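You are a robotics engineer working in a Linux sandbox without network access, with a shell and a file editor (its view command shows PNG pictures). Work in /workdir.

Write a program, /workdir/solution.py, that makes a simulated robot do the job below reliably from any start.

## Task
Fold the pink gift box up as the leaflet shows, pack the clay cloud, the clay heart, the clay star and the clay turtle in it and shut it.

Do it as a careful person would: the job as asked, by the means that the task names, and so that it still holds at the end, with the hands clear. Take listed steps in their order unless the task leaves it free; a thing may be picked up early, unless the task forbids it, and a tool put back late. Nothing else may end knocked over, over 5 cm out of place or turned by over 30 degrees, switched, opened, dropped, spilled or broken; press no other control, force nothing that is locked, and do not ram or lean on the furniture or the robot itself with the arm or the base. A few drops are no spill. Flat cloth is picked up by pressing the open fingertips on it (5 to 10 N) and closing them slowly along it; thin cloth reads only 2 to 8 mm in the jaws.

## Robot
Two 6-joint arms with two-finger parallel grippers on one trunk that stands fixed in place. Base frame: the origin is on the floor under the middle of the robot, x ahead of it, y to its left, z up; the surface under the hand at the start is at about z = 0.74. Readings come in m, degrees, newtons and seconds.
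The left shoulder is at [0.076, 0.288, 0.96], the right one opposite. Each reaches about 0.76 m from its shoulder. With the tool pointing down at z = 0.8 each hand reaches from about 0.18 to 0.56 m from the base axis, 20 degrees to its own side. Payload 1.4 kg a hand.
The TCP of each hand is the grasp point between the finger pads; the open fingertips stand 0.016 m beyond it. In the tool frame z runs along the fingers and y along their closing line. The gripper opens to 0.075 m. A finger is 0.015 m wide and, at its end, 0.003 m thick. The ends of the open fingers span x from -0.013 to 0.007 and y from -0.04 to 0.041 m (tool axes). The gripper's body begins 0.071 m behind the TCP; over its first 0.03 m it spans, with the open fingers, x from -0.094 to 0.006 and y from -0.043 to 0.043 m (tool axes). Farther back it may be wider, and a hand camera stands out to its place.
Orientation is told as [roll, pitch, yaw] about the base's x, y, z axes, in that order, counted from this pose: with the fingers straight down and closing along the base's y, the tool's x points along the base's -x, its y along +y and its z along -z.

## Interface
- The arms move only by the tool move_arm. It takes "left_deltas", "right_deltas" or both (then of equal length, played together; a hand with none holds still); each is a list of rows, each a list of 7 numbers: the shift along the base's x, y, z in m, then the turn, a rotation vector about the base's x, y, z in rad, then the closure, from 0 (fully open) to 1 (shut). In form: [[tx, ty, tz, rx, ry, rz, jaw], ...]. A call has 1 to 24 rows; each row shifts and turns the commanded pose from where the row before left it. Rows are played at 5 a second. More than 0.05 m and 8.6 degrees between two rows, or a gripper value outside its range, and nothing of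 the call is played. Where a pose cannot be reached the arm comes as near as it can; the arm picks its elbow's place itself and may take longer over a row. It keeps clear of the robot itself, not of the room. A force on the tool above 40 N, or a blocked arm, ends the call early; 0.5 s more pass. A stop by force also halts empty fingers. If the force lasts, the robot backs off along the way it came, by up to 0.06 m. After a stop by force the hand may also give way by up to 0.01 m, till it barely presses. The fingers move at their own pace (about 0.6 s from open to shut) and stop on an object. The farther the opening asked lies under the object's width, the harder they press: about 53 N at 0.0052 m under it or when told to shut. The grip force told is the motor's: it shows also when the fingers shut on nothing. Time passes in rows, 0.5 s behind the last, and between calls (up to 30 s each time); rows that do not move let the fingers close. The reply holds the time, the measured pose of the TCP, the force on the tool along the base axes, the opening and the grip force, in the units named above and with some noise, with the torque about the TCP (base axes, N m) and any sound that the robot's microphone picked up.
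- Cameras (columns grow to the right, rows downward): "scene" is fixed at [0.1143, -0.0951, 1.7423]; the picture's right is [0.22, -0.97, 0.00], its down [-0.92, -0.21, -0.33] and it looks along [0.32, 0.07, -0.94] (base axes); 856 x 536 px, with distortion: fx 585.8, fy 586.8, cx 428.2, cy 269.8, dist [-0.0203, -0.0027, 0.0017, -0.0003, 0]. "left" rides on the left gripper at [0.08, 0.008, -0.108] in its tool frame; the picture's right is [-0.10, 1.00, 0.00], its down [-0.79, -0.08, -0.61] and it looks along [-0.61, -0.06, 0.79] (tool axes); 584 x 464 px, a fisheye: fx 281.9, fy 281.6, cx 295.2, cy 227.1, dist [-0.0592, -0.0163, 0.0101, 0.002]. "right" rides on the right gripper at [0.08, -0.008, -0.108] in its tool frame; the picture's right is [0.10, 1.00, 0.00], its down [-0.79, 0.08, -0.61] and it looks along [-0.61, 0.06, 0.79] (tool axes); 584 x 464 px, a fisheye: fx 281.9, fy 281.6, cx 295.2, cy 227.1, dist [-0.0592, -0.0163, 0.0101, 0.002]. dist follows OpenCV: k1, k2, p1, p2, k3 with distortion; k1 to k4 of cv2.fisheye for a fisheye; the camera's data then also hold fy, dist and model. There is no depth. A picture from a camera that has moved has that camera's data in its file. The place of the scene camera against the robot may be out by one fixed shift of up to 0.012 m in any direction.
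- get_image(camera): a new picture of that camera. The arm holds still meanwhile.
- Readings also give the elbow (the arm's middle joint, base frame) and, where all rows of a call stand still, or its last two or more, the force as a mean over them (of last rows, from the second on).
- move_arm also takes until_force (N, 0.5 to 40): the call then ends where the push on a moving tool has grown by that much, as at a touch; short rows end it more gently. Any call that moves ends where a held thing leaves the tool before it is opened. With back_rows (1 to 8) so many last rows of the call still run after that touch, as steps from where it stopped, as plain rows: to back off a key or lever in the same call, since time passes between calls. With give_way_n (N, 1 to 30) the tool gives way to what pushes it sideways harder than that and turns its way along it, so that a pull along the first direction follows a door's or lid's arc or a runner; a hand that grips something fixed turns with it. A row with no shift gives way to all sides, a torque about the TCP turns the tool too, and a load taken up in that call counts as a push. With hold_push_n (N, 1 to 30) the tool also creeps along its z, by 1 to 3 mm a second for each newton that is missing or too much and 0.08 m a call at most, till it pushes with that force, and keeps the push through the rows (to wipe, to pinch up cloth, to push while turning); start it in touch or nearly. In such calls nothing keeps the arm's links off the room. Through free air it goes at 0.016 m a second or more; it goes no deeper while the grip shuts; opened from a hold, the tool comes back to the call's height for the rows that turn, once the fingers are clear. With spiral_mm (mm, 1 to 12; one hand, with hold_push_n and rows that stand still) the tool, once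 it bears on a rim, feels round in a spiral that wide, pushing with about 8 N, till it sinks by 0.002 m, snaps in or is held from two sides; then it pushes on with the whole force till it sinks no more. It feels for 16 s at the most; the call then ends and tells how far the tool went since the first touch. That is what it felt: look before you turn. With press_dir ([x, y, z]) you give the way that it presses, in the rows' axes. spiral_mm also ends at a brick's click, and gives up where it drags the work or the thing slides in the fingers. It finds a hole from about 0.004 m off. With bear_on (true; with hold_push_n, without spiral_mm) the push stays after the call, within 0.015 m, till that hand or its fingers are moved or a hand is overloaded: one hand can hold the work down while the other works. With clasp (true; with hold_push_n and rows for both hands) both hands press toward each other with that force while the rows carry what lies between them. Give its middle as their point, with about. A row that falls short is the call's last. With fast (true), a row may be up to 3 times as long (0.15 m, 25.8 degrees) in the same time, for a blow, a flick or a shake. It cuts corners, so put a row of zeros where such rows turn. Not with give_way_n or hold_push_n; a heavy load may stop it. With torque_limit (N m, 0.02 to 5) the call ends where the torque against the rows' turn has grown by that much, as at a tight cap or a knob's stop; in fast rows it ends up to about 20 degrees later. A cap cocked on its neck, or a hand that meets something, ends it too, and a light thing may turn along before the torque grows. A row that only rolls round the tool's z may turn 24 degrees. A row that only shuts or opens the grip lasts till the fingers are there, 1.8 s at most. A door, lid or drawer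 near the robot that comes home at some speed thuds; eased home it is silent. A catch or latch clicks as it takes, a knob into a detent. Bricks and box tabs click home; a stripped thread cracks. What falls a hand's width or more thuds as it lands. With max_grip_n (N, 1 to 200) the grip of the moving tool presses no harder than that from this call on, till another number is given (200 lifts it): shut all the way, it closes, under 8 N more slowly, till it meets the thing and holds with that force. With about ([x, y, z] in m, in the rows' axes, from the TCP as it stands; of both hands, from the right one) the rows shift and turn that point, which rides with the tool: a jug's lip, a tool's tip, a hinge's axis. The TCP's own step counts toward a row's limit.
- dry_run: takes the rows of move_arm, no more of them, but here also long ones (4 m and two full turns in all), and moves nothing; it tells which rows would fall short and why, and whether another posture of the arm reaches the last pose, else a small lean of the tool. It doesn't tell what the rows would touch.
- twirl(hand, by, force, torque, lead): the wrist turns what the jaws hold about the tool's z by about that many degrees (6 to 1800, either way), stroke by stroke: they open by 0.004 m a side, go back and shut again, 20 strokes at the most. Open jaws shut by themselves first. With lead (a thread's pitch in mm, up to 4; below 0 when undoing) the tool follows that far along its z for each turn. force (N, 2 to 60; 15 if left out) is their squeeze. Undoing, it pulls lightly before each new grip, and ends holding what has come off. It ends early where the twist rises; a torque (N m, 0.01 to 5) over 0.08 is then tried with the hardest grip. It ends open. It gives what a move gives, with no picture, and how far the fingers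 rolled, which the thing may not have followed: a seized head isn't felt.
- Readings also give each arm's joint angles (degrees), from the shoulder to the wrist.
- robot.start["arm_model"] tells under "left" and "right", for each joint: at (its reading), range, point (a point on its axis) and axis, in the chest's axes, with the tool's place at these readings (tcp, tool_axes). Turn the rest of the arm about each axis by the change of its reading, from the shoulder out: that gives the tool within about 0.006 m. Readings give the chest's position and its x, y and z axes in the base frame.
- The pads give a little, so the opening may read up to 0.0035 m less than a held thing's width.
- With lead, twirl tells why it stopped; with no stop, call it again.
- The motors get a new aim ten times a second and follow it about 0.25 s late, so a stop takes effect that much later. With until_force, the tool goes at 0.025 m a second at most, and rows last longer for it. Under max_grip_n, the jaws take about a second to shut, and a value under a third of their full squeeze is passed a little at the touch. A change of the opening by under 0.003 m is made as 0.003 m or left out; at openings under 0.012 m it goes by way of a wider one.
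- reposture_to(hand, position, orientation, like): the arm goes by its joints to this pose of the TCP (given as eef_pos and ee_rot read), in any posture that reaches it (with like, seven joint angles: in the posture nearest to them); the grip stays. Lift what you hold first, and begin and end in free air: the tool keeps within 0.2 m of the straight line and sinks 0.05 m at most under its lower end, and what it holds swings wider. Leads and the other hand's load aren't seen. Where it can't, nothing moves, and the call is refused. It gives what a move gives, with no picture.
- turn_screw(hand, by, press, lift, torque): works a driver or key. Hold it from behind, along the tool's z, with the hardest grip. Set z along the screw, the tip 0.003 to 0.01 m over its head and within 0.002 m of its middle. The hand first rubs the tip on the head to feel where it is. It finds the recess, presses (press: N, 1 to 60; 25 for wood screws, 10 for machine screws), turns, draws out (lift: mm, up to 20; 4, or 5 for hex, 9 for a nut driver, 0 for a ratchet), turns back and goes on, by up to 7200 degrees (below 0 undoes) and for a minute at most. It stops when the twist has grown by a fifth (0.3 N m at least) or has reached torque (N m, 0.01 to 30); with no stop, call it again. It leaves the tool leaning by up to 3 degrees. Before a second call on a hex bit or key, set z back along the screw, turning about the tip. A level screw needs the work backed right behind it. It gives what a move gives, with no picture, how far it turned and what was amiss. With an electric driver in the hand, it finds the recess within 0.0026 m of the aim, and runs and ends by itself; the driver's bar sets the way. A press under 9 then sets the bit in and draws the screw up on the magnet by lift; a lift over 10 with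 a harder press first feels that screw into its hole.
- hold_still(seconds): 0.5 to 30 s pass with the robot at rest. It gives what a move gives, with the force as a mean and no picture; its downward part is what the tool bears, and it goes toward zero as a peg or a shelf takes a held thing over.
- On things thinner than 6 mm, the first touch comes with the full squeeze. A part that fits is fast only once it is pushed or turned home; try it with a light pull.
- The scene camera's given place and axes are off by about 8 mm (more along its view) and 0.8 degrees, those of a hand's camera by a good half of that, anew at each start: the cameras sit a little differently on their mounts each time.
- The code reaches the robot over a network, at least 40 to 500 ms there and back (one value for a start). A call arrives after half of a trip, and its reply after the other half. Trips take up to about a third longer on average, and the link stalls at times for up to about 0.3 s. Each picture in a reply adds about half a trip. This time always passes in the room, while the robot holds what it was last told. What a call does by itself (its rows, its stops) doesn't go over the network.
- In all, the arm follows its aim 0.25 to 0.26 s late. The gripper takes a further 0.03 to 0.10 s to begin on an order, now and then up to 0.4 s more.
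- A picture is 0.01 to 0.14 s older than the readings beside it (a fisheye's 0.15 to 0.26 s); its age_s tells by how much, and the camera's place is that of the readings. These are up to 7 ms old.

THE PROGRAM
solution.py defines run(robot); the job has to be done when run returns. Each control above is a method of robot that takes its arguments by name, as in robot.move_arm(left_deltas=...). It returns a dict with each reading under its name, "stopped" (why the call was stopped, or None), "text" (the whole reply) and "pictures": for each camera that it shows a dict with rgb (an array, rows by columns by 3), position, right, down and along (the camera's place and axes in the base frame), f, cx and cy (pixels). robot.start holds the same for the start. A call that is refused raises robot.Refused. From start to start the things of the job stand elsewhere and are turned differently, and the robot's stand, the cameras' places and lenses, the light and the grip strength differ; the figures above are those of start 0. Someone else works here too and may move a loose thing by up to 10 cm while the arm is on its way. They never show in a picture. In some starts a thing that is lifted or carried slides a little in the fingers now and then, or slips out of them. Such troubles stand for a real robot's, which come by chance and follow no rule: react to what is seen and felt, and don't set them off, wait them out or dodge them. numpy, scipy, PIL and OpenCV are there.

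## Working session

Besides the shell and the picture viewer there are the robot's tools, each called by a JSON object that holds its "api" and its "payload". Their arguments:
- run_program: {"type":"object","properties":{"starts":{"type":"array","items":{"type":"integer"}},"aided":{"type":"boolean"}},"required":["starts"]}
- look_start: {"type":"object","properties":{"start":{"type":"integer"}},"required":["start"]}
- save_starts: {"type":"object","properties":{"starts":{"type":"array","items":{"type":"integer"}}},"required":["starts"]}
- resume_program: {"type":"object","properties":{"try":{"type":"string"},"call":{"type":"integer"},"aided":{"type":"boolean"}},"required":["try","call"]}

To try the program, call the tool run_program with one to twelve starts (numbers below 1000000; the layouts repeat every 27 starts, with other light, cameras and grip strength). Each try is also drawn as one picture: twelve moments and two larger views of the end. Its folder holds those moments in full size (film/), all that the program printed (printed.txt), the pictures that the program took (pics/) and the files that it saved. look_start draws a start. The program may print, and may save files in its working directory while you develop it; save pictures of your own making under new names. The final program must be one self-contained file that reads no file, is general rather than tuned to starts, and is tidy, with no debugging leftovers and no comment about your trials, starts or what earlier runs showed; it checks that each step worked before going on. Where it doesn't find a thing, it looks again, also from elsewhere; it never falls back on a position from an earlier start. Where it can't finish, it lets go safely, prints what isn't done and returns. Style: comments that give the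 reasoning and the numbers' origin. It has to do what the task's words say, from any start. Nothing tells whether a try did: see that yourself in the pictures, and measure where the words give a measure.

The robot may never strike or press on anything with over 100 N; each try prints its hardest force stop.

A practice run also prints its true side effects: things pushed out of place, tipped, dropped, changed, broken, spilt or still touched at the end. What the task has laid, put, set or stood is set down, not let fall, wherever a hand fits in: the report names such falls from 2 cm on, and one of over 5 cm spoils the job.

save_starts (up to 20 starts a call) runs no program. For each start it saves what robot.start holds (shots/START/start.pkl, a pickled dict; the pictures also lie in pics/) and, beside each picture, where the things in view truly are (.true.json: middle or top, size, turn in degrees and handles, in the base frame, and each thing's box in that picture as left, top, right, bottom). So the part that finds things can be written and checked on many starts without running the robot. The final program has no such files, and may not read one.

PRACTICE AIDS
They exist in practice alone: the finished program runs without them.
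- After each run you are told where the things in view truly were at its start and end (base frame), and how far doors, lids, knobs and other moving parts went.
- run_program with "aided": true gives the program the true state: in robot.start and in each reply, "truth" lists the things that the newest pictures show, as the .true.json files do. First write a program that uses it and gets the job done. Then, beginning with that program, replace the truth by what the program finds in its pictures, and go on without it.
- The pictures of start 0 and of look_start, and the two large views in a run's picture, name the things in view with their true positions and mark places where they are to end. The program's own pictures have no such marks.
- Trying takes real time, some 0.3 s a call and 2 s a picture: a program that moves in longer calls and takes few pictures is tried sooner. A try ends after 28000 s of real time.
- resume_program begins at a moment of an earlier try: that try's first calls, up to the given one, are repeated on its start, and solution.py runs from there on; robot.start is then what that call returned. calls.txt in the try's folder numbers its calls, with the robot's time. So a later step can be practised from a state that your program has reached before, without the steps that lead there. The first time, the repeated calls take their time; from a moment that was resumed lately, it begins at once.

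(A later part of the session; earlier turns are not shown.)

```bash
cd /workdir && cat src/d_sight.py
```

```text
# ---------------------------------------------------------------------------
# Seeing. One Kalman filter holds the card's place and creases together with
# the errors of the arms' readings and of the cameras' places. It is fed with
# the edges of the pink card, which each picture is searched for near where
# the filter expects them.
# ---------------------------------------------------------------------------
PLACE, CREASES = slice(0, 3), slice(3, 17)
TILT = slice(59, 62)  # a hand that holds the light card may lift and tip it a little
# For each hand: lasting errors of the joints, errors of this posture only, and the camera's mount.
ERRORS = {"left": slice(17, 35), "right": slice(35, 53), "scene": slice(53, 59)}
POSTURE = np.radians([0.12, 0.15, 0.15, 0.35, 0.35, 0.35])
HAND_SPREAD = [*np.radians([1.8, 1.2, 1.2, 3.3, 3, 3]), *POSTURE, *[0.0013] * 3, *[0.006] * 3]
SPREAD = np.array([0.015, 0.015, 0.07, *[0.004] * 14, *HAND_SPREAD * 2, *[0.008] * 3, *[0.014] * 3, *[1e-4] * 3])
FIGURE_HEIGHT = 0.018
EDGE_ON = 0.1  # sine of the angle under which a panel is too thin to show its colour
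# Where creases may have come to rest when their step went wrong; those that are worked together are tried together.
RESTS = {("front", "rim", "inner"): [(0, 0, 0), (22, 0, 0), (45, 0, 0), (45, 30, 20), (55, 60, 55), (90, 85, 95)],
         ("back", "lid"): [(0, 0), (18, 0), (35, 0), (50, 0), (20, 45), (45, 25), (45, 50), (70, 70), (88, 90)]}
RESTS |= {(name,): [-8, 15, 40, 65, 88] for name in FOLDS if name not in sum(RESTS, ())}
TRAY = [name for name in FOLDS if name.endswith(("side", "front ear", "front", "rim", "inner"))]  # square once locked


def lineage(name):
    return [name] + lineage(PANELS[name].parent) if name else []


CARRIED_BY = np.array([[fold in lineage(name) for fold in FOLDS] for name in NAMES])


def sample(image, pixels, outside):
    return cv2.remap(image.astype("float32"), pixels.astype("float32"), None, cv2.INTER_LINEAR, borderValue=outside)


def twists(axes, pivots):
    """For turns about these axes: the turn, and the speed of the point at the origin."""
    return np.hstack([axes, np.cross(pivots, axes)])


class Picture(View):
    """A picture sorted into pink, unknown (the robot is in the way) and the rest."""

    def __init__(self, picture, arm, blockers):
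        super().__init__(picture)
        self.arm, self.joints = arm, arm and arm.joints
        self.errors = ERRORS[arm.name if arm else "scene"]
        rgb = cv2.GaussianBlur(self.rgb.astype("float32"), (0, 0), 0.8)
        self.magenta = rgb @ np.float32([1, -2, 1])
        red, green, blue = np.moveaxis(np.log(rgb + 4), -1, 0)
        # A colour cast trades red for blue, so their sum tells the card (0.39) from the table (0) in any light.
        vivid = np.ptp(rgb, axis=-1) > 14
        self.colours = {"heart": vivid & (red - green > 0.95), "star": vivid & (green - blue > 0.65) & (red > green),
                        "turtle": vivid & (green - red > 0.2) & (green - blue > 0.2),
                        "cloud": vivid & (blue - red > 0.1) & (green - blue < 0.1)}
        self.pink = vivid & (red + blue - 2 * green > 0.22) & (red - green > 0.18) & ~self.colours["heart"]
        self.bright = bright = rgb.max(-1)
        coloured = self.pink | np.any(list(self.colours.values()), 0)
        self.dark = (bright < 0.36 * np.percentile(bright, 88)) & ~coloured
        arms, near = np.zeros((2, *bright.shape), "uint8")
        for *place, radius in moved(blockers, inverse(self.frame)):
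            if place[2] > 0.03:
                scale = self.focal[0] / (norm(place) if self.fisheye else place[2])
                for mask, more in ((arms, 0.012), (near, 0.05)):
                    cv2.circle(mask, tuple(map(int, self.project(np.array(place)))), int((radius + more) * scale), 1, -1)
        # Deep shadow is as dark as the robot, which in a hand's picture fills the part from the fingertips down.
        near[int(self.project(apply(inverse(arm.mount), TIP))[1]) - 35 if arm else 0:] = 1
        border = ndimage.binary_dilation(ndimage.binary_opening(bright < 8, iterations=3), iterations=6)
        self.unknown = self.dark & (near > 0) | (arms > 0) & ~coloured | border

    def fingertips(self, expected):
        """The pixels of the two open fingertips: the top of the black that rises from below."""
        found = []
        for centre in expected:
            steps = np.arange(-30, 30, 0.25)
            patch = sample(self.rgb[..., 0], centre + np.stack(np.meshgrid(steps, steps), -1), 0)
            parts = ndimage.label(patch < np.percentile(patch, [2, 70]).mean())[0]
            rows, columns = np.nonzero(parts == np.bincount(parts[-1], parts[-1] > 0).argmax())
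            found.append(centre + [steps[columns[rows < rows.min() + 8]].mean(), steps[rows.min()]])
        return np.array(found)


class Edges:
    """Where a picture should show pink card end: against the room, or at a cut edge, which shows grey."""

    def __init__(self, card, camera, picture):
        eye, frames = camera[:3, 3], card.onto[EDGE_PANEL]
        face = CARD * (apply(card.into, eye)[EDGE_PANEL, 2] > CARD / 2)
        local = EDGE_POINT + np.where(EDGE_CUT, face, CARD / 2)[:, None] * UP
        points = np.einsum("nij,nj->ni", frames[:, :3, :3], local) + frames[:, :3, 3]
        normals = np.einsum("nij,nj->ni", frames[:, :3, :3], EDGE_NORMAL)
        rays, far = unit(points - eye), norm(points - eye)
        tangents = np.cross(frames[:, :3, 2], normals)
        across = unit(np.cross(tangents, rays))
        across *= np.sign(dot(across, normals))[:, None]
        points = points + across * (CARD / 2 * ~EDGE_CUT)[:, None]  # a crease is round

        def pixels(points):
            return picture.project(apply(inverse(camera), points))

        centres = pixels(points)
        outward = unit(pixels(points + 1e-4 * tangents) - centres + 1e-9)[:, ::-1] * [1, -1]
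        scale = dot(pixels(points + 1e-4 * across) - centres, outward) / 1e-4  # pixels for each m
        outward, scale = outward * np.sign(scale)[:, None], np.abs(scale) + 1e-6
        aside = across * (0.003 + 2.5 / scale.clip(100))[:, None]
        inside, outside = card.ranges(eye, points - aside), card.ranges(eye, points + aside)
        grey = CARD * np.maximum(0, -dot(normals, rays)) * EDGE_CUT * scale
        facing = np.abs(dot(frames[:, :3, 2], rays))
        shown = ((card.ranges(eye, points) > 1 - 0.004 / far) & ((outside == np.inf) | (grey > 1.6))
                 & ((inside < np.inf) | (facing < EDGE_ON) & (grey > 1.6))
                 & ((points - eye) @ camera[:3, 2] > 0.25 * far)
                 & (centres > 2).all(1) & (centres < np.array(picture.pink.shape[::-1]) - 3).all(1))
        self.picture, self.panels, self.free = picture, EDGE_PANEL[shown], outside[shown] == np.inf
        self.centres, self.outward, self.scale, self.grey = centres[shown], outward[shown], scale[shown], grey[shown]
        self.facing = facing[shown]
        self.levers = np.hstack([np.cross(points, across), across])[shown] * self.scale[:, None]

    def along(self, image, steps, outside=0):
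        return sample(image, self.centres[:, None] + steps[..., None] * self.outward[:, None], outside)

    def find(self, widths):
        """For each point, how many pixels farther out the likeliest end of pink lies; nan if there is none."""
        picture, most = self.picture, int(2.5 * widths.max()) + 2
        steps = np.arange(-most, most + 1.0)
        drop = self.along(picture.magenta, steps - 1) - self.along(picture.magenta, steps + 1)
        share = drop / np.maximum(self.along(picture.magenta, steps - 2.5), 15)
        beyond = steps + self.grey[:, None] + 4
        fits = ((drop >= np.maximum(np.roll(drop, 1, 1), np.roll(drop, -1, 1))) & (share > 0.2)
                & (self.along(picture.pink, steps - 2.5) > 0.6) & (self.along(picture.unknown, beyond, 1) < 0.4)
                & ((self.along(picture.pink, beyond) < 0.4) | ~self.free[:, None]))
        # A panel seen edge-on shows no colour; it is a dark line, which can be told only against a light ground.
        rise = self.along(picture.bright, beyond - 3) - self.along(picture.bright, beyond - 5)
        darker = rise / np.maximum(self.along(picture.bright, beyond), 15)
        line = ((rise >= np.maximum(np.roll(rise, 1, 1), np.roll(rise, -1, 1))) & (darker > 0.15) & self.free[:, None]
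                & (self.along(picture.pink | picture.unknown, beyond, 1) < 0.4) & (self.along(picture.unknown, beyond - 9) < 0.4))
        drop, share, fits = np.where(self.facing[:, None] < EDGE_ON, [rise, darker, line], [drop, share, fits])
        scores = fits * np.minimum(share, 0.45) * np.exp(-0.5 * (steps / widths[:, None]) ** 2)
        rows, best = np.arange(len(scores)), scores[:, 1:-1].argmax(1) + 1
        before, peak, after = (drop[rows, best + k] for k in (-1, 0, 1))
        fine = np.clip(0.5 * (before - after) / (before - 2 * peak + after - 1e-6), -0.5, 0.5)
        return np.where(scores[rows, best] > 0.01, steps[best] + fine, np.nan)

    def verdict(self):
        """How many points the picture bears out, and how many it belies."""
        slack = 2.5 + 0.0015 * self.scale
        steps = np.column_stack([-slack, slack + self.grey + 1])
        pink = self.along(self.picture.pink, steps) > 0.5
        known = self.along(self.picture.unknown, steps, 1) < 0.5
        met = np.abs(self.find(np.full(len(slack), 2.5))) < slack
        wrong = known[:, 0] & ~pink[:, 0] & (self.facing > 0.2) | self.free & pink[:, 1]
        lineless = ~self.free & pink.all(1) & (self.grey > 2.5)
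        return met.sum(), (wrong & ~met).sum() + 0.5 * (lineless & ~met).sum()


class Figure:
    """A clay figure as seen: its middle, the ground that it covers around that, and how unsure its place is."""
    radius = 0.024

    def __init__(self, place, ground, spread):
        self.place, self.ground, self.spread = place, ground, spread

    def awkwardness(self, yaw):
        """For jaws that close across this yaw: it is best to take it where it is narrow and its flanks are parallel."""
        along, across = (self.ground @ about(UP, yaw))[:, :2].T
        widths = [np.ptp(across[np.abs(along - middle) < 0.004]) if (np.abs(along - middle) < 0.004).any() else 0
                  for middle in (-0.005, 0.005)]
        return (max(widths) + abs(widths[0] - widths[1])) / 0.1


class Fit(collections.namedtuple("Fit", "right wrong state covariance")):
    """A state of the filter, and how many points of the card's edges the pictures bear out and belie."""

    @property
    def score(self):
        return self.right - 2 * self.wrong

    @property
    def good(self):
        return self.wrong <= 0.14 * self.right + 2

    @property
    def fair(self):
        """Panels seen edge-on belie some points even at their true place."""
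        return self.wrong <= 0.33 * self.right + 4


class Sight(Rig):
    def __init__(self, robot):
        super().__init__(robot)
        self.state, self.covariance = np.zeros(len(SPREAD)), np.diag(SPREAD ** 2)
        self.card = None
        self.figures = {}
        self.taken = set()  # names of the figures that are in a hand or packed, and not looked for
        self.leaflet = None
        self.wall = 0.45  # the table's left end may stand at a wall; the left arm's foot needs this much room
        self.holder = None  # how a hand holds the card by a wall, if one does

    @property
    def locked(self):
        """Whether the inner wall's tabs have gone into the floor."""
        return "click" in self.heard

    @staticmethod
    def card_of(state, flat=False):
        height, *tilt = state[TILT] * (not flat)
        frame = pose(turn([*tilt, 0]) @ about(UP, np.degrees(state[2])), [*state[:2], TABLE + height])
        return Card(frame, dict(zip(FOLDS, np.degrees(state[CREASES]))))

    def camera(self, picture, state=None):
        """The camera's true pose, and how it moves with each of its errors."""
        errors = (self.state if state is None else state)[picture.errors]
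        if picture.arm:
            chain = picture.arm.chain
            tool, points, axes = chain.forward(picture.joints + errors[:6] + errors[6:12])
            moves = [twists(axes, np.array([chain.foot, *points, points[3]]))] * 2
            # The fingertips are seen, so the camera's mount can only be turned about them.
            pivot, mount = tool @ shift(TIP), shift(-TIP) @ picture.arm.mount
        else:
            pivot, mount, moves = picture.frame, np.eye(4), []
        axes = pivot[:3, :3].T
        moves += [np.hstack([0 * axes, axes]), twists(axes, pivot[:3, 3])]
        return pivot @ pose(turn(errors[-3:]), errors[-6:-3]) @ mount, np.vstack(moves)

    def fit(self, picture, mean, covariance):
        """Iterated Kalman update; the search for edges narrows from round to round."""
        state, prior = mean.copy(), np.linalg.inv(covariance)
        for number in range(10):
            card, (camera, moves) = self.card_of(state), self.camera(picture, state)
            edges = Edges(card, camera, picture)
            if len(edges.panels) < 5:
                return Fit(0, 0, mean, covariance)
            hinges = np.array([card.axes(name) for name in FOLDS])
            slopes = np.zeros((len(edges.panels), len(state)))
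            shifts, turns = edges.levers[:, 3:], edges.levers @ twists(np.eye(3), card.frame[:3, 3]).T
            slopes[:, PLACE] = np.column_stack([shifts[:, :2], turns[:, 2]])
            slopes[:, TILT] = np.column_stack([shifts[:, 2], turns[:, :2]])
            slopes[:, CREASES] = edges.levers @ twists(-hinges[:, :3, 1], hinges[:, :3, 3]).T * CARRIED_BY[edges.panels]
            slopes[:, picture.errors] = -edges.levers @ moves.T
            widths = np.clip(np.sqrt(dot(slopes @ covariance, slopes)).clip(max=22) * 1.3 * 0.68 ** number, 1.6, None)
            misses = edges.find(widths)
            found, misses, step = np.isfinite(misses), np.nan_to_num(misses), 0 * state
            # Neighbouring points share their errors, so each counts as three times as unsure as it is.
            noise = 9 * (0.6 ** 2 + (0.0006 * edges.scale) ** 2) + widths ** 2
            for _ in range(4):
                weights = found / noise / (1 + ((misses - slopes @ step) / widths) ** 2) ** 2
                information = prior + slopes.T * weights @ slopes
                step = np.linalg.solve(information, slopes.T @ (weights * misses) + prior @ (mean - state))
            state = state + step
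        return Fit(*Edges(self.card_of(state), self.camera(picture, state)[0], picture).verdict(),
                   state, np.linalg.inv(information))

    def fit_all(self, pictures, state, covariance):
        """One picture after the other; nothing is learnt from those that do not fit."""
        fits = []
        for picture in pictures:
            if picture.arm:
                state, covariance = self.reset(picture.errors.start + np.arange(6, 12), 0, POSTURE, state, covariance)
            fits.append(self.fit(picture, state, covariance))
            if fits[-1].fair:
                state, covariance = fits[-1][2:]
        return Fit(sum(fit.right for fit in fits), sum(fit.wrong for fit in fits), state, covariance)

    def reset(self, index, value, spread, state=None, covariance=None):
        """The filter's state with some of its parts known anew."""
        state = (self.state if state is None else state).copy()
        covariance = (self.covariance if covariance is None else covariance).copy()
        index = np.arange(len(state))[index]
        covariance[index], covariance[:, index] = 0, 0
        state[index], covariance[index, index] = value, np.square(spread)
        return state, covariance

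    def seeds(self, pictures, around, far, turned):
        """The few places within this distance and turn that put most of the card on pink."""
        shape = Card(np.eye(4), self.card.angles if self.card else None)
        points = np.vstack([apply(shape.frames[name], 0.8 * panel.rim[::2] + 0.2 * panel.rim.mean(0))
                            for name, panel in PANELS.items()])
        steps = np.linspace(-far, far, 25)
        places = around + np.array(list(itertools.product(steps, steps, np.arange(-turned, turned + 1, 6))))
        scores = np.zeros(len(places))
        for picture in pictures:
            worth = cv2.GaussianBlur(np.where(picture.pink, 1.0, -1.5 * ~picture.unknown), (0, 0), 4)
            frames = inverse(self.camera(picture)[0]) @ place_at(*places.T)
            for part in np.array_split(np.arange(len(places)), 1 + len(places) // 3000):
                scores[part] += sample(worth, picture.project(apply(frames[part], points)), 0).sum(1)
        found = []
        for _ in range(3):
            found.append(places[scores.argmax()])
            scores[norm((places - found[-1]) / [0.03, 0.03, 15]) < 1] = -np.inf
        return [place * [1, 1, np.pi / 180] for place in found]

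    def study(self, pictures, far=0.12, turned=30):
        """Fits the card to pictures; tells whether it is there as believed, or within this distance and turn."""
        state, covariance = self.reset(TILT, 0, [0.005, 0.05, 0.05] if self.holder else 1e-4)
        best = self.fit_creases(pictures, state, covariance)
        if not best.good:
            looser = np.zeros(len(state))
            looser[PLACE], looser[CREASES] = [0.008, 0.008, 0.05], np.radians(4 + 4 * (np.abs(state[CREASES]) > 0.1))
            looser[[CREASES.start + FOLDS.index(name) for name in TRAY if self.locked]] = 0
            looser[TILT] = np.array([0.008, 0.1, 0.1]) * bool(self.holder)
            back = np.radians(7) * np.eye(len(state))[CREASES.start + FOLDS.index("back")]
            for sign in (0, 1, -1) if self.card.angles["back"] > 12 else [0]:
                fit = self.fit_creases(pictures, state + sign * back, covariance + np.diag(looser ** 2))
                best = fit if fit.score > best.score + 10 else best
        if not best.good:
            for seed in self.seeds(pictures, flat_place(self.card.frame), far, turned):
                fit = self.fit_creases(pictures, *self.reset(PLACE, seed, [0.012, 0.012, 0.07], state, covariance))
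                if fit.good and fit.right > 45 and fit.score > best.score + 25:
                    best = fit
        if best.fair:
            self.adopt(best)
        return best.fair

    def adopt(self, fit):
        self.state, self.covariance = fit[2:]
        self.card = self.card_of(self.state, flat=True)
        for arm in self.arms:
            arm.offsets = self.state[ERRORS[arm.name]][:12].reshape(2, 6).sum(0)

    def fit_creases(self, pictures, *prior):
        """Creases that are all but unknown are tried at each of their likely rests."""
        best = self.fit_all(pictures, *prior)
        for names, rests in RESTS.items():
            index = [CREASES.start + FOLDS.index(name) for name in names]
            if prior[1][index, index].max() > np.radians(20) ** 2:
                fits = [self.fit_all(pictures, *self.reset(index, np.radians(rest), 0.2, *prior)) for rest in rests]
                scores = [fit.score for fit in fits]
                if np.ptp(scores) > 12 and max(scores) > best.score + 10:
                    best = fits[np.argmax(scores)]
                    prior = self.reset(index, best.state[index], 0.15, *prior)
        return best

    def believe(self, card, spread=0.003, loose=(), doubt=7):
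        """After a deed: the card should now be like this, give or take this far, and some degrees in changed creases."""
        self.state[PLACE] = flat_place(card.frame) * [1, 1, np.pi / 180]
        self.covariance[PLACE, PLACE] += np.diag([1, 1, 60]) * spread ** 2
        for index, name in enumerate(FOLDS, CREASES.start):
            if self.locked and name in TRAY:
                self.state, self.covariance = self.reset([index], np.pi / 2, np.radians(2 if name in ("rim", "inner") else 0.5))
            elif name in loose or abs(card.angles[name] - self.card.angles[name]) > 0.5:
                self.state, self.covariance = self.reset([index], np.radians(card.angles[name]), np.radians(doubt))
            elif max(card.angles.values()) > 10:
                # The lid's own weight and the least touch shift where the back wall rests.
                self.covariance[index, index] += np.radians(2.5 if name == "back" else 0.7) ** 2
        self.card = self.card_of(self.state, flat=True)

    def picture(self, arm, picture=None):
        name = arm.name if arm else "scene"
        if picture is None:
            if arm:
                self.wait(0.5)  # a hand's picture is a quarter of a second old
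            picture = self.robot.get_image(camera=name)["pictures"][name]
        return Picture(picture, arm, np.vstack([other.balls() for other in self.arms if other is not arm]))

    def look(self, arm, strict=True):
        """Looks with a hand's camera, or with the scene's; gives the names of the figures seen."""
        picture = self.picture(arm)
        self.believe(self.card, 0.001)
        found, seen = self.study([picture]), self.spot_figures(picture)
        if strict and not found:
            raise Trouble("the card does not look as it should")
        return seen

    def mount_camera(self, arm, pictures):
        """Shifts the camera's mount till the open fingertips are where the pictures show them."""
        tips = TIP + np.array([[0.006, side * (arm.opening / 2 + 0.0025), 0] for side in (1, -1)])
        expected = pictures[0].project(apply(inverse(arm.mount), tips))
        pixels = np.median([picture.fingertips(expected) for picture in pictures], 0)
        rays = pictures[0].rays(pixels) @ arm.mount[:3, :3].T
        across = np.eye(3) - rays[:, :, None] * rays[:, None]
        place = np.linalg.solve(across.sum(0), np.einsum("kij,kj->i", across, tips))
        if norm(place - arm.mount[:3, 3]) < 0.025:
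            arm.mount = pose(arm.mount[:3, :3], place)

    def find_blank(self, pictures):
        """Searches the table for the flat blank, and learns the arms' errors from its known cut."""
        fits, seeds = [], []
        for x, y, heading in self.seeds(pictures[:3], np.array([0.4, 0, 0]), 0.24, 177):
            # Turned end for end about a point 0.07 m toward the lid, the blank covers nearly the same ground.
            seeds += [(x, y, heading), (x + 0.14 * np.cos(heading), y + 0.14 * np.sin(heading), heading + np.pi)]
        for seed in seeds:
            seed = *seed[:2], (seed[2] + np.pi) % (2 * np.pi) - np.pi
            fits.append(self.fit_all(pictures, self.reset(PLACE, seed, 0, 0 * SPREAD)[0], np.diag(SPREAD ** 2)))
            if fits[-1].wrong < 0.08 * fits[-1].right:
                break
        best = max(fits, key=lambda fit: fit.score)
        if not best.good or best.score < 300:
            raise Trouble("the flat blank is not to be seen")
        self.adopt(best)

    def spot_figures(self, picture):
        """Notes the figures that this picture shows better than they were known, or elsewhere; gives their names."""
        camera, seen = self.camera(picture)[0], []

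        def on_table(pixels):
            rays = picture.rays(pixels) @ camera[:3, :3].T
            far = (TABLE + FIGURE_HEIGHT / 2 + 0.001 - camera[2, 3]) / np.minimum(rays[:, 2], -1e-3)
            return camera[:3, 3] + far[:, None] * rays, far, rays

        for name, mask in picture.colours.items():
            parts = ndimage.label(ndimage.binary_closing(mask, iterations=2))[0]
            sizes = np.bincount(parts.ravel())
            for part in np.argsort(-sizes[1:])[:4] + 1 if name not in self.taken else ():
                blob = parts == part
                pixels = np.argwhere(blob)[:, ::-1]
                (place,), (far,), (ray,) = on_table([pixels.mean(0)])
                # From above a figure covers some 10 square cm, from the side 5.
                area = len(pixels) * (far / picture.focal[0]) ** 2
                if len(pixels) < 14 or not 2e-4 < area < 25e-4 or not (0.1 < place[0] < 0.9 and abs(place[1]) < 0.7):
                    continue
                ring = ndimage.binary_dilation(blob, iterations=4) & ~ndimage.binary_dilation(blob)
                hidden = picture.dark[ring].mean() > 0.08 or area < 4.5e-4 or blob[[0, -1]].any() or blob[:, [0, -1]].any()
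                spread = 0.001 + 0.012 * far / ray[2] ** 2 + 0.012 * hidden
                known = self.figures.get(name)
                if not known or spread < 1.3 * known.spread or norm(place - known.place) > 2 * (spread + known.spread):
                    self.figures[name] = Figure(place, on_table(pixels)[0] - place, spread)
                seen.append(name)
                break
        return seen

    def find_leaflet(self, pictures):
        """Triangulates its print, and gives those points. It stands like a tent, 0.4 m wide; it counts as a block."""
        sift, features, points = cv2.SIFT_create(contrastThreshold=0.02), [], [np.zeros((0, 3))]
        for picture in pictures:
            mask = ~ndimage.binary_dilation(ndimage.binary_opening(picture.unknown, iterations=3), iterations=5)
            spots, marks = sift.detectAndCompute(cv2.cvtColor(picture.rgb, cv2.COLOR_RGB2GRAY), mask.astype("uint8"))
            if len(spots) > 10:
                camera = self.camera(picture)[0]
                features.append((camera[:3, 3], picture.rays([spot.pt for spot in spots]) @ camera[:3, :3].T, marks))
        for (a, rays, marks), (b, others, more) in itertools.combinations(features, 2):
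            # Only rays that lie in one plane with both cameras can meet.
            unlike = cdist(marks, more) + 1e4 * (np.abs(unit(np.cross(b - a, rays)) @ others.T) > 0.02)
            first, second = np.sort(unlike, 1)[:, :2].T
            matched = (first < 0.7 * second) & (first < 230)
            rays, others = rays[matched], others[unlike.argmin(1)[matched]]
            normals = np.cross(rays, others)
            far = dot(np.cross(b - a, others), normals) / (dot(normals, normals) + 1e-12)
            points.append((a + far[:, None] * rays)[(far > 0.1) & (norm(normals) > 0.15)])
        points = np.vstack(points)
        points = points[((points > [0.36, -0.8, TABLE + 0.02]) & (points < [1.15, 0.8, TABLE + 0.3])).all(1)]
        chance, best = np.random.default_rng(0), np.zeros((0, 3))
        for _ in range(400 * (len(points) > 20)):
            a, b, c = points[chance.choice(len(points), 3, replace=False)]
            normal = unit(np.cross(b - a, c - a) + 1e-12)
            near = points[(np.abs((points - a) @ normal) < 0.012) & (norm(points - a) < 0.45)]
            if abs(normal[2]) < 0.6 and len(near) > len(best):
                best = near
        best = best[(cdist(best, best) < 0.05).sum(1) > 3]
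        if len(best) < 20:
            return best[:0]
        normal = np.linalg.svd(best - best.mean(0), full_matrices=False)[2][2]
        normal *= -np.sign(normal[2])  # the board leans back
        axes = np.array([unit(normal[:2]), unit(normal[1::-1] * [-1, 1])])
        foot = (best.mean(0) @ normal - TABLE * normal[2]) / norm(normal[:2])
        along = best[:, :2] @ axes[1]
        offsets = along - along[:, None]
        fitting = (offsets >= 0) & (offsets < 0.43)
        printed = fitting[fitting.sum(1).argmax()]
        low, high = along[printed].min(), along[printed].max()
        rim = max(0.015, 0.4 - (high - low))
        self.leaflet = axes, np.array([[foot - 0.005, low - rim], [foot + 0.2, high + rim]])
        return best[printed]

    def from_room(self, points):
        """How far these points are from the wall and from the leaflet, which is 0.29 m high at most and leans back."""
        back = 0.2 * (points[..., 2] - TABLE)
        if self.leaflet is None:
            beside = 0.52 + back - points[..., 0]  # till it is found, keep to the near half of the table
        else:
            axes, (low, high) = self.leaflet
            local = points[..., :2] @ axes.T - back[..., None] * [1, 0]
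            beside = norm(np.maximum(np.maximum(low - local, local - high), 0))
        return np.minimum(np.maximum(beside, points[..., 2] - TABLE - 0.29), self.wall - points[..., 1])
```

```bash
cd /workdir && cat src/g_job.py
```

```text
# ---------------------------------------------------------------------------
# The figures, and the job as a whole
# ---------------------------------------------------------------------------
FIGURES = ("cloud", "heart", "star", "turtle")
YAWS = np.arange(0, 360, 15)
LOAD = [(0, 0, 0.004, 0.015)]  # a figure between the fingers, as a ball
LEANS = (0, 7, 14)  # a dome tends to squirt out of jaws that lean, so a lean costs much
FIGURE_GRIP = 12
WALLS = np.array([0.07, 0.072])  # half the room inside the box


def grasps(places, yaws, lean):
    """Poses that have the middle of the pads at a figure's flanks, and the fingers' lowest corner on the table."""
    sin, cos = sincos(yaws)
    behind = np.interp(lean, [0, 54], [0.011, -0.002]) * np.column_stack([cos, sin, 0 * sin])
    return upright((places - behind) * [1, 1, 0] + TABLE * UP, yaws, lean) @ shift([-0.006, 0, 0])


def raised(tool, height):
    """A hand that leans far is near the end of its reach, so it also draws back as it rises."""
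    level = tool[..., :3, 2] * [1, 1, 0]
    return shift(height * (UP - level * np.interp(norm(level), [0.45, 0.7], [0, 0.7])[..., None])) @ tool


def over(tool):
    """The camera is to see the figure from above, also when the hand leans."""
    return raised(tool, np.interp(tool[2, 2], [-1, -0.6], [0.05, 0.095]))


class Packer(Folder):
    def __init__(self, robot):
        super().__init__(robot)
        self.left_end = self.right_end = None  # between these the table is known to bear a figure
        self.aside = None  # beyond this y a figure is out of the card's way
        self.left_lying = set()  # figures for which there is no better place
        self.set_down = set(FIGURES)  # all but those that have slipped out of a hand since

    def best_pose(self, arm, name, tools, opening, costs):
        """Of these poses at the table, the best one, and its score."""
        margins = np.min([self.margin(arm, raised(tools, height)) for height in (0.01, 0.07)]
                         + [(arm.spare(tools) + 2) / 15], 0)
        hand, figures, best = hand_balls(opening), self.figure_balls(name), (-np.inf, None)
        other = self.other(arm)
        parked = other.balls(other.solve(parking(other))[0])
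        for index in np.argsort(np.where(margins > 0, costs - margins, np.inf))[:200]:
            if margins[index] <= 0 or margins[index] - costs[index] <= best[0]:
                break
            balls = arm.balls(arm.solve(tools[index])[0], hand)
            margin = min(margins[index], apart(balls, figures) / 0.008 + 0.5, apart(balls, parked) / 0.04 - 1.5,
                         (self.from_room(balls[:, :3]) - balls[:, 3]).min() / 0.02,
                         self.card.clearance(balls[balls[:, 2] - balls[:, 3] > TABLE + 0.012]) / 0.009)
            if margin > 0 and margin - costs[index] > best[0]:
                best = margin - costs[index], tools[index]
        return best

    def plan_drag(self, name):
        """A hand, its pose with the fingertips on the figure's far flank, and the way to pull."""
        place, others = self.figures[name].place, self.figure_balls(name)
        arm = min(self.arms, key=lambda arm: norm((place - arm.chain.foot)[:2]))
        out = np.degrees(np.arctan2(*(place - arm.chain.foot)[1::-1]))
        pulls = []
        for angle, length in itertools.product(range(-170, 181, 10), np.arange(0.04, 0.3, 0.02)):
            end = place - length * about(UP, out + angle) @ AHEAD
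            path = np.column_stack([np.linspace(place, end, 12)[1:], np.full(11, Figure.radius)])
            if self.right_end < end[1] < self.wall - 0.04 and end[0] > 0.24:
                crowded = max(0, -self.card.clearance(path)) + max(0, -apart(path, others)) \
                    + 0.2 * max(0, 0.02 - apart(path[-1:], others))
                # An upright hand reaches 0.44 m with ease, and keeps off the stand from x = 0.3 on.
                amiss = max(0, norm((end - arm.chain.foot)[:2]) - 0.44) + 3 * max(0, 0.3 - end[0])
                pulls.append((6 * amiss + abs(angle) / 250 + length + 90 * crowded + self.fickle * self.chance.random(),
                              angle, length))
        _, angle, length = min(pulls, default=(0, 0, 0.04))
        # At the very end of reach the camera would touch the table first, unless the hand rolls.
        leans, rolls, shares, beyond = np.array(list(itertools.product(
            range(12, 66, 4), (0, -25, 25, -50, 50), (0, 0.5, 1), (0.022, 0.014, 0.008, 0.003, -0.002)))).T
        pull, headings = -length * about(UP, out + angle) @ AHEAD, out + shares * angle
        tips = place - beyond[:, None] * unit(pull)
        tools = upright(tips, headings + rolls, leans, headings + 180) @ shift([-0.006, 0, 0])
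        costs = 40 * (0.022 - beyond) + np.abs(rolls) / 200 + leans / 150 + (1 - shares) * abs(angle) / 200
        costs[self.margin(arm, shift(pull) @ raised(tools, 0.01)) < 0] = np.inf
        tool = self.best_pose(arm, name, tools, 0.014, costs)[1]
        if tool is None:
            raise Trouble(f"no way to reach the {name}")
        return arm, tool, pull

    def look_at(self, name, plan, opening):
        """Goes over the figure as plan(arms) tells, looks, and follows it if it is elsewhere; gives the last plan."""
        arm, tool, more = plan(self.arms)
        self.park(self.other(arm))
        for number in range(4):
            before = self.figures[name].place
            self.travel(arm, over(tool), opening)
            self.figures[name].spread = 0.05
            if name not in self.look(arm, strict=False):
                raise Trouble(f"the {name} is not where it was seen")
            if number and norm(self.figures[name].place - before) < 0.012:
                return arm, shift(self.figures[name].place - before) @ tool, more
            arm, tool, more = plan([arm])
            if norm(gap(over(tool), arm.tool) * [1, 1, 1, 0.03, 0.03, 0.03]) < 0.03:
                return arm, tool, more
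        raise Trouble(f"the {name} does not stay where it was seen")

    def drag(self, name):
        """Rakes a figure nearer. Two fingertips a little apart keep it between them; a rolled hand uses them shut."""
        arm, tool, pull = self.look_at(name, lambda arms: self.plan_drag(name), 0.045)
        self.move({arm: Aim(raised(tool, 0.028), opening=0.014 * (abs(tool[2, 1]) < 0.1))}, rest=1)
        self.settle(arm, 0.002)
        self.loosely(arm, [Aim(shift(0.015 * UP) @ tool), Aim(tool, -2.5 * UP)], step=0.006, rest=2)
        pulling = 1.5 * unit(pull) - 2.5 * UP
        self.loosely(arm, [Aim(tool, pulling), Aim(shift(pull) @ tool, pulling)], step=0.008)
        self.figures[name].place[:2] += pull[:2]
        self.figures[name].spread = 0.05
        end = shift(pull) @ tool
        self.loosely(arm, [Aim(shift(0.03 * UP) @ end), Aim(over(end), opening=0.045)])
        self.believe(self.card, 0.005)
        self.look(arm, strict=False)

    def plan_grasp(self, name, arm, lean):
        figure = self.figures[name]
        turns = np.abs((YAWS - np.degrees(np.arctan2(*-arm.tool[1::-1, 0])) + 180) % 360 - 180) / 900
        costs = [figure.awkwardness(yaw) for yaw in YAWS] + turns + self.fickle * self.chance.random(len(YAWS))
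        return self.best_pose(arm, name, grasps(figure.place, YAWS, lean), 0.07, costs)

    def plan_carry(self, name, spots, costs, arms):
        """A hand, a grasp, and where it sets the figure down; it leans alike both times, so the figure lands flat."""
        places, yaws, plans = np.repeat(spots, len(YAWS[::2]), 0), np.tile(YAWS[::2], len(spots)), []
        for arm, lean in itertools.product(arms, LEANS):
            first, grasp = self.plan_grasp(name, arm, lean)
            if grasp is not None:
                second, down = self.best_pose(arm, name, grasps(places, yaws, lean), 0.048,
                                              np.repeat(costs, len(YAWS[::2])))
                if down is not None:
                    plans.append((first + second - lean / 14, arm, grasp, down))
        if not plans:
            raise Trouble(f"no way to carry the {name}")
        return max(plans, key=lambda plan: plan[0])[1:]

    def carry(self, name, targets):
        """Takes a figure to the best of the spots that targets() gives with their costs."""
        for _ in range(5):
            if max(self.plan_grasp(name, arm, lean)[0] - lean / 14 for arm in self.arms for lean in LEANS) > -0.5:
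                break
            self.drag(name)
        arm, grasp, down = self.look_at(name, lambda arms: self.plan_carry(name, *targets(), arms), 0.07)
        self.move({arm: Aim(raised(grasp, 0.022))}, rest=1)
        self.settle(arm, 0.002)
        self.touch_down(arm, grasp)
        self.taken.add(name)
        self.set_down.discard(name)
        try:
            self.jaws(arm, 0, max_grip_n=FIGURE_GRIP)
            self.wait(0.7)
            self.check_figure(arm, name)
            self.move({arm: Aim(raised(grasp, 0.03))})
            self.check_figure(arm, name)
            inside = self.in_box(down[:3, 3])
            self.travel(arm, raised(down, 0.07 if inside else 0.03), load=LOAD)
            self.check_figure(arm, name)
            self.settle(arm, 0.003)
            self.touch_down(arm, shift(CARD * inside * UP) @ down)
            self.jaws(arm, min(OPEN, arm.opening + 0.014))
            self.set_down.add(name)
        finally:
            self.taken.discard(name)
            self.figures[name].place[:2], self.figures[name].spread = apply(arm.tool, TIP)[:2], 0.05
        self.move({arm: [Aim(raised(down, 0.025)), Aim(over(down))]})
        self.look(arm, strict=False)

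    def touch_down(self, arm, tool):
        """The figures are domes, and are held only at their very foot; so the fingertips stay pressed on the table."""
        self.loosely(arm, [Aim(raised(tool, 0.008)), Aim(tool), Aim(tool, -4 * UP)], step=0.004, rest=1)

    @staticmethod
    def check_figure(arm, name):
        if not 0.012 < arm.opening < 0.06:
            raise Trouble(f"the {name} is not in the {arm.name} hand")

    def in_box(self, place):
        return self.locked and (np.abs(apply(inverse(self.card.frame), place)[:2]) < WALLS).all()

    def put_aside(self, name):
        """The card needs the whole middle of the table. A hand takes the figure as far to the left as it can."""
        def targets():
            spots = np.array(list(itertools.product(np.arange(0.24, 0.5, 0.025), np.arange(
                self.left_end, self.figures[name].place[1] + 0.03, -0.025), [TABLE + FIGURE_HEIGHT / 2]))).reshape(-1, 3)
            others = cdist(spots, self.figure_balls(name)[:, :3]).min(1, initial=1)
            card = np.array([self.card.clearance(np.array([[*spot, 0]])) for spot in spots])
            # Short of the left end, any place will do from which the left hand can take it on; also the box's floor.
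            on_floor = (np.abs(apply(inverse(self.card.frame), spots)[:, :2]) < 0.05).all(1)
            spots = spots[(others > 0.062) & ((card > 0.04) | on_floor) & (self.from_room(spots) > 0.055)]
            if not len(spots):
                self.left_lying.add(name)
                raise Trouble(f"no free place for the {name}")
            onward = 4 * np.maximum(0, norm((spots - self.left.chain.foot)[:, :2]) - 0.42)
            there = spots[:, 1] > self.aside + 0.02
            return spots, np.where(there, 3 * (self.left_end - spots[:, 1]), 0.65 + onward) + spots[:, 0]

        targets()
        self.carry(name, targets)

    def pack(self, name):
        shape = self.shape()
        corners = np.array([(x, y, FIGURE_HEIGHT / 2) for x in (-0.028, 0.03) for y in (-0.031, 0.031)])
        if not any(self.in_box(figure.place) for figure in self.figures.values()):
            arm = self.arms[int(self.figures[name].place[1] < 0)]
            ways = [Way(arm, upright(np.array([[0, -0.03, 0.01], [0, 0.03, 0.01], [0, 0, 0.09]]), yaw, lean), [shape] * 3,
                        0.045, ["floor"]) for yaw in range(0, 360, 30) for lean in (0, 12)]
            self.bring(self.choose(ways, slides=self.any_slides()))
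        self.let_go()

        def targets():
            spots = np.array([corner + [x, y, 0] for corner in corners for x in (-0.007, 0, 0.007) for y in (-0.007, 0, 0.007)])
            spots = apply(self.card.frame, spots)
            others = cdist(spots, self.figure_balls(name)[:, :3]).min(1, initial=1)
            # The corners far from the hand are filled first, and well out, so that room is left for the rest.
            costs = 2 * (spots - self.card.frame[:3, 3]) @ unit(self.figures[name].place - self.card.frame[:3, 3]) \
                - 12 * norm((spots - self.card.frame[:3, 3])[:, :2]) + 40 * np.maximum(0, 0.055 - others)
            return spots[others > 0.04], costs[others > 0.04]

        self.carry(name, targets)


class Job(Packer):
    def views(self, arm):
        """Poses from which a hand sees the table from several sides, and then whatever stands at its back."""
        s = arm.side
        return [upright([0.4, 0.12 * s, 0.93], 0, 20), upright([0.38, 0.13 * s, 0.85], -65 * s, 20),
                upright([0.4, 0.08 * s, 0.86], 0, 35, 90 * s), upright([0.4, 0.05 * s, 0.86], -20 * s, 0),
                upright([0.42, 0.08 * s, 0.98], 12 * s, 52), upright([0.42, 0.3 * s, 0.98], -8 * s, 52)]

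    def survey(self):
        """Finds blank, figures and leaflet. The blank's known cut also shows how the arms' readings err."""
        self.park(*self.arms)
        pictures = [self.picture(None)]
        for arm in self.arms:
            for tool in self.views(arm):
                self.travel(arm, tool, OPEN)
                pictures.append(self.picture(arm))
            self.park(arm)
            self.mount_camera(arm, [picture for picture in pictures if picture.arm is arm])
        self.find_blank(pictures[:2] + pictures[7:] + pictures[2:7])
        for picture in pictures:
            self.spot_figures(picture)
        self.bounds(self.find_leaflet(pictures))

    def bounds(self, printed):
        """Room and table go at least as far to the left as the things on it, and the leaflet's print."""
        seen = [figure.place[1] + 0.06 for figure in self.figures.values()]
        room = max(*seen, *printed[:, 1], self.card.rims()[:, 1].max() + 0.03)
        self.wall, self.left_end = max(self.wall, room), min(0.41, room - 0.06)
        self.aside = min(0.27, self.left_end - 0.09)
        self.right_end = min(min(seen) - 0.065, self.card.rims()[:, 1].min() - 0.025)

    def withdraw(self):
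        """Takes the load off both hands, lowers the card or a figure to what is under it, and lets everything go."""
        holder, self.holder = self.holder, None
        for arm in sorted(self.arms, key=lambda arm: bool(holder) and arm is holder.arm):
            with contextlib.suppress(Trouble):
                self.move({arm: Aim(arm.tool, opening=arm.wanted_opening)})
                if holder and arm is holder.arm:
                    self.move({arm: Aim(self.card.frames[holder.wall] @ holder.grip)})
                elif arm.wanted_opening == 0 and arm.opening > 0.016:
                    self.move({arm: Aim(shift((TABLE - apply(arm.tool, TIP)[2]) * UP) @ arm.tool)}, until_force=8)
            with contextlib.suppress(Trouble):
                if apply(arm.tool, TIP)[2] < TABLE + 0.07 or self.card and self.card.clearance(arm.balls()) < 0.012:
                    self.open_and_leave(arm)
                arm.rebase()

    def next_step(self):
        """What the card and the figures call for next, in the leaflet's order: its name, the deed, and its creases."""
        if self.card is None:
            return "finding the things", self.survey, []
        angles = self.card.angles
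        if not self.taken and len(self.figures) < len(FIGURES):
            return "finding the figures", self.look_round, []
        if max(angles.values()) < 10:
            for name in sorted(self.figures, key=lambda name: -self.figures[name].place[1]):
                if self.figures[name].place[1] < self.aside and name not in self.left_lying:
                    return f"putting the {name} aside", lambda: self.put_aside(name), []
        if not self.locked:
            low, high = sorted(SIDES, key=angles.get)
            if angles[high] < 45 and angles[low] < SCOOPED:
                return "raising the first side", self.first_side, SIDES
            if angles[low] < 68:
                name = low if angles[high] >= 68 else high
                return f"raising the {name}", lambda: self.side(name), SIDES
        flat_back = angles["back"] < 20 and max(angles[name] for name in WINGS) < 45
        ears = [name for name in FOLDS if name.endswith("ear") and angles[name] < (82 if "back" in name else 66)]
        if ears and flat_back:
            return f"folding {len(ears)} ears", lambda: self.ears(ears), ears
        if not self.locked:
            if angles["front"] < 20:
                return "raising the front", self.raise_front, ["front"]
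            return "rolling the front over", self.front, ["front", "rim", "inner"]
        if not self.taken:
            if flat_back:
                return "raising the back", self.back, ["back"]
            for name in WINGS:
                if angles[name] < (86 if angles["flap"] < 45 else 75):
                    return f"bending the {name}", lambda: self.wing(name), [name, "back", "lid"]
            if angles["flap"] < 60:
                return "bending the flap", self.flap, ["flap", "back", "lid"]
            for name in sorted(self.figures, key=lambda name: self.figures[name].place[1]):
                if not self.in_box(self.figures[name].place) or name not in self.set_down:
                    return f"packing the {name}", lambda: self.pack(name), []
            self.taken = set(FIGURES)
        if angles["back"] + angles["lid"] < INSIDE - 3:
            return "shutting the lid", self.shut, ["back", "lid", "flap"]
        if angles["back"] + angles["lid"] < 177:
            return "pressing the lid home", self.press_lid, ["back", "lid"]
        return None

    def work(self):
        """Does the job; gives the step that could not be done, if any."""
        tries, failures = collections.Counter(), collections.Counter()
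        while step := self.next_step():
            name, deed, creases = step
            if tries[name] >= 10 or failures[name] >= 7:
                return name
            self.fickle = 0.12 * min(failures[name], 4)
            tries[name] += 1
            try:
                deed()
            except Trouble as trouble:
                failures[name] += 1
                print(f"Trouble in {name}: {trouble}")
                self.withdraw()
                if self.card:
                    self.believe(self.card, 0.02, creases, 30)
                    with contextlib.suppress(Trouble):
                        self.look_round()
        return None


def run(robot):
    job = Job(robot)
    undone = job.work()
    job.withdraw()
    with contextlib.suppress(Trouble):
        job.park(*job.arms)
    print(f"Not done: {undone}, and what follows it." if undone else "The box is folded, packed and shut.")
```

```bash
cd /workdir && cut -c1-220 runs/066_start34/log.txt | head -60; echo ......; grep -n "STEP\|TROUBLE" runs/066_start28/log.txt | cut -c1-200
```

```text
STEP 0 t=0 finding the things
  state [  0.329  -0.007 -37.47 ] 
  figs heart [407 197][-3 -8] star [ 309 -284][-10   3] turtle [ 517 -317][-14  -5] cloud [510 164][-7 -3]
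  survey [-6. -4. -0.] leaflet [0.58 0.1  0.61 0.55] left_end 0.41 [[-0.9, -0.1, 0.3, -0.0, 0.0, 0.7], [-0.7, 0.4, 0.2, 2.3, -0.0, 0.7]]
STEP 41 t=60 putting the heart aside
   look 44 l ok 130/1 [-6 -4 -1] 
   grasp 48 heart left rel 146 lean 0 tilt 0 at [-6.7  1.2  5.7] tipz -1.3 op 34.0 g 10
      then 34.0 g 10
      then 34.0 g 10
   look 55 l ok 173/2 [-7 -3  0] 
  state [  0.328  -0.006 -37.243] 
  figs heart [313 405][0 0] star [ 309 -284][-10   3] turtle [ 517 -317][-14  -5] cloud [510 164][-7 -3]
STEP 55 t=92 putting the cloud aside
   look 58 l ok 62/2 [-7 -3  0] 
Trouble in putting the cloud aside: the cloud is not where it was seen
   at 58 [('<lambda>', 2358), ('put_aside', 2278), ('carry', 2223), ('look_at', 2174)]
   look 66 s ok 194/13 [-6 -3  0] 
   look 74 rls ok 582/16 [-7 -3  0] 
  state [  0.328  -0.006 -37.446] 
  figs heart [315 396][ 2 -9] star [ 306 -288][-13  -1] turtle [ 515 -314][-16  -2] cloud [511 161][-6 -6]
STEP 74 t=125 putting the cloud aside
   look 78 l ok 64/3 [-7 -3  0] 
Trouble in putting the cloud aside: the cloud is not where it was seen
   at 78 [('<lambda>', 2358), ('put_aside', 2278), ('carry', 2223), ('look_at', 2174)]
   look 86 s ok 193/15 [-7 -3  0] 
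   look 94 rls ok 581/20 [-7 -3  0] 
  state [  0.328  -0.006 -37.466] 
  figs heart [314 397][ 1 -8] star [ 306 -288][-13  -1] turtle [ 515 -314][-16  -2] cloud [511 161][-6 -6]
STEP 94 t=163 putting the cloud aside
   look 98 l ok 65/3 [-7 -3  0] 
Trouble in putting the cloud aside: the cloud is not where it was seen
   at 98 [('<lambda>', 2358), ('put_aside', 2278), ('carry', 2223), ('look_at', 2174)]
   look 106 s ok 193/11 [-7 -3  0] 
   look 114 rls ok 578/15 [-7 -3  0] 
  state [  0.328  -0.006 -37.474] 
  figs heart [314 396][ 1 -9] star [ 306 -288][-13  -1] turtle [ 514 -313][-17  -1] cloud [511 161][-6 -6]
STEP 114 t=200 putting the cloud aside
   look 118 l ok 63/3 [-7 -3 -1] 
Trouble in putting the cloud aside: the cloud is not where it was seen
   at 118 [('<lambda>', 2358), ('put_aside', 2278), ('carry', 2223), ('look_at', 2174)]
   rebase 122 left [-2. -1. -8.] [-0.   0.6 -0.4]
   look 126 s ok 193/14 [-7 -3  0] 
   look 134 rls ok 583/17 [-7 -3  0] 
  state [  0.328  -0.006 -37.485] 
  figs heart [314 397][ 1 -8] star [ 306 -288][-13  -1] turtle [ 514 -314][-17  -2] cloud [511 161][-6 -6]
STEP 134 t=238 putting the cloud aside
   look 138 l ok 73/3 [-7 -3  0] 
Trouble in putting the cloud aside: the cloud is not where it was seen
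   at 138 [('<lambda>', 2358), ('put_aside', 2278), ('carry', 2223), ('look_at', 2174)]
   look 146 s ok 194/13 [-7 -3  0] 
   look 154 rls ok 580/17 [-7 -3  0] 
  state [  0.328  -0.006 -37.491] 
  figs heart [314 397][ 1 -8] star [ 305 -288][-14  -1] turtle [ 514 -314][-17  -2] cloud [511 161][-6 -6]
STEP 154 t=275 putting the cloud aside
   look 158 l ok 67/2 [-7 -3 -1] 
Trouble in putting the cloud aside: the cloud is not where it was seen
   at 158 [('<lambda>', 2358), ('put_aside', 2278), ('carry', 2223), ('look_at', 2174)]
   look 166 s ok 193/11 [-7 -3 -1] 
   look 174 rls ok 582/14 [-7 -3 -1] 
  state [  0.328  -0.006 -37.51 ] 
......
1:STEP 0 t=0 finding the things
5:STEP 41 t=74 putting the heart aside
13:STEP 57 t=114 putting the turtle aside
21:STEP 74 t=150 putting the turtle aside
29:STEP 90 t=188 putting the star aside
37:STEP 106 t=226 putting the star aside
45:STEP 126 t=270 raising the first side
55:STEP 170 t=379 raising the first side
61:STEP 180 t=405 raising the first side
68:STEP 200 t=465 raising the left side
75:STEP 221 t=518 folding 4 ears
87:STEP 251 t=580 folding 3 ears
100:STEP 296 t=679 folding 2 ears
110:STEP 327 t=751 folding 1 ears
117:STEP 348 t=801 raising the front
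126:STEP 376 t=861 raising the front
135:STEP 405 t=923 rolling the front over
145:STEP 465 t=1034 raising the back
154:STEP 492 t=1095 bending the left wing
165:STEP 531 t=1187 bending the right wing
176:STEP 570 t=1278 bending the flap
188:STEP 610 t=1367 packing the cloud
197:STEP 633 t=1412 packing the cloud
206:STEP 651 t=1450 packing the cloud
217:STEP 679 t=1504 packing the cloud
226:STEP 697 t=1542 packing the cloud
237:STEP 725 t=1597 packing the cloud
248:STEP 754 t=1655 packing the cloud
259:STEP 782 t=1710 packing the cloud
```

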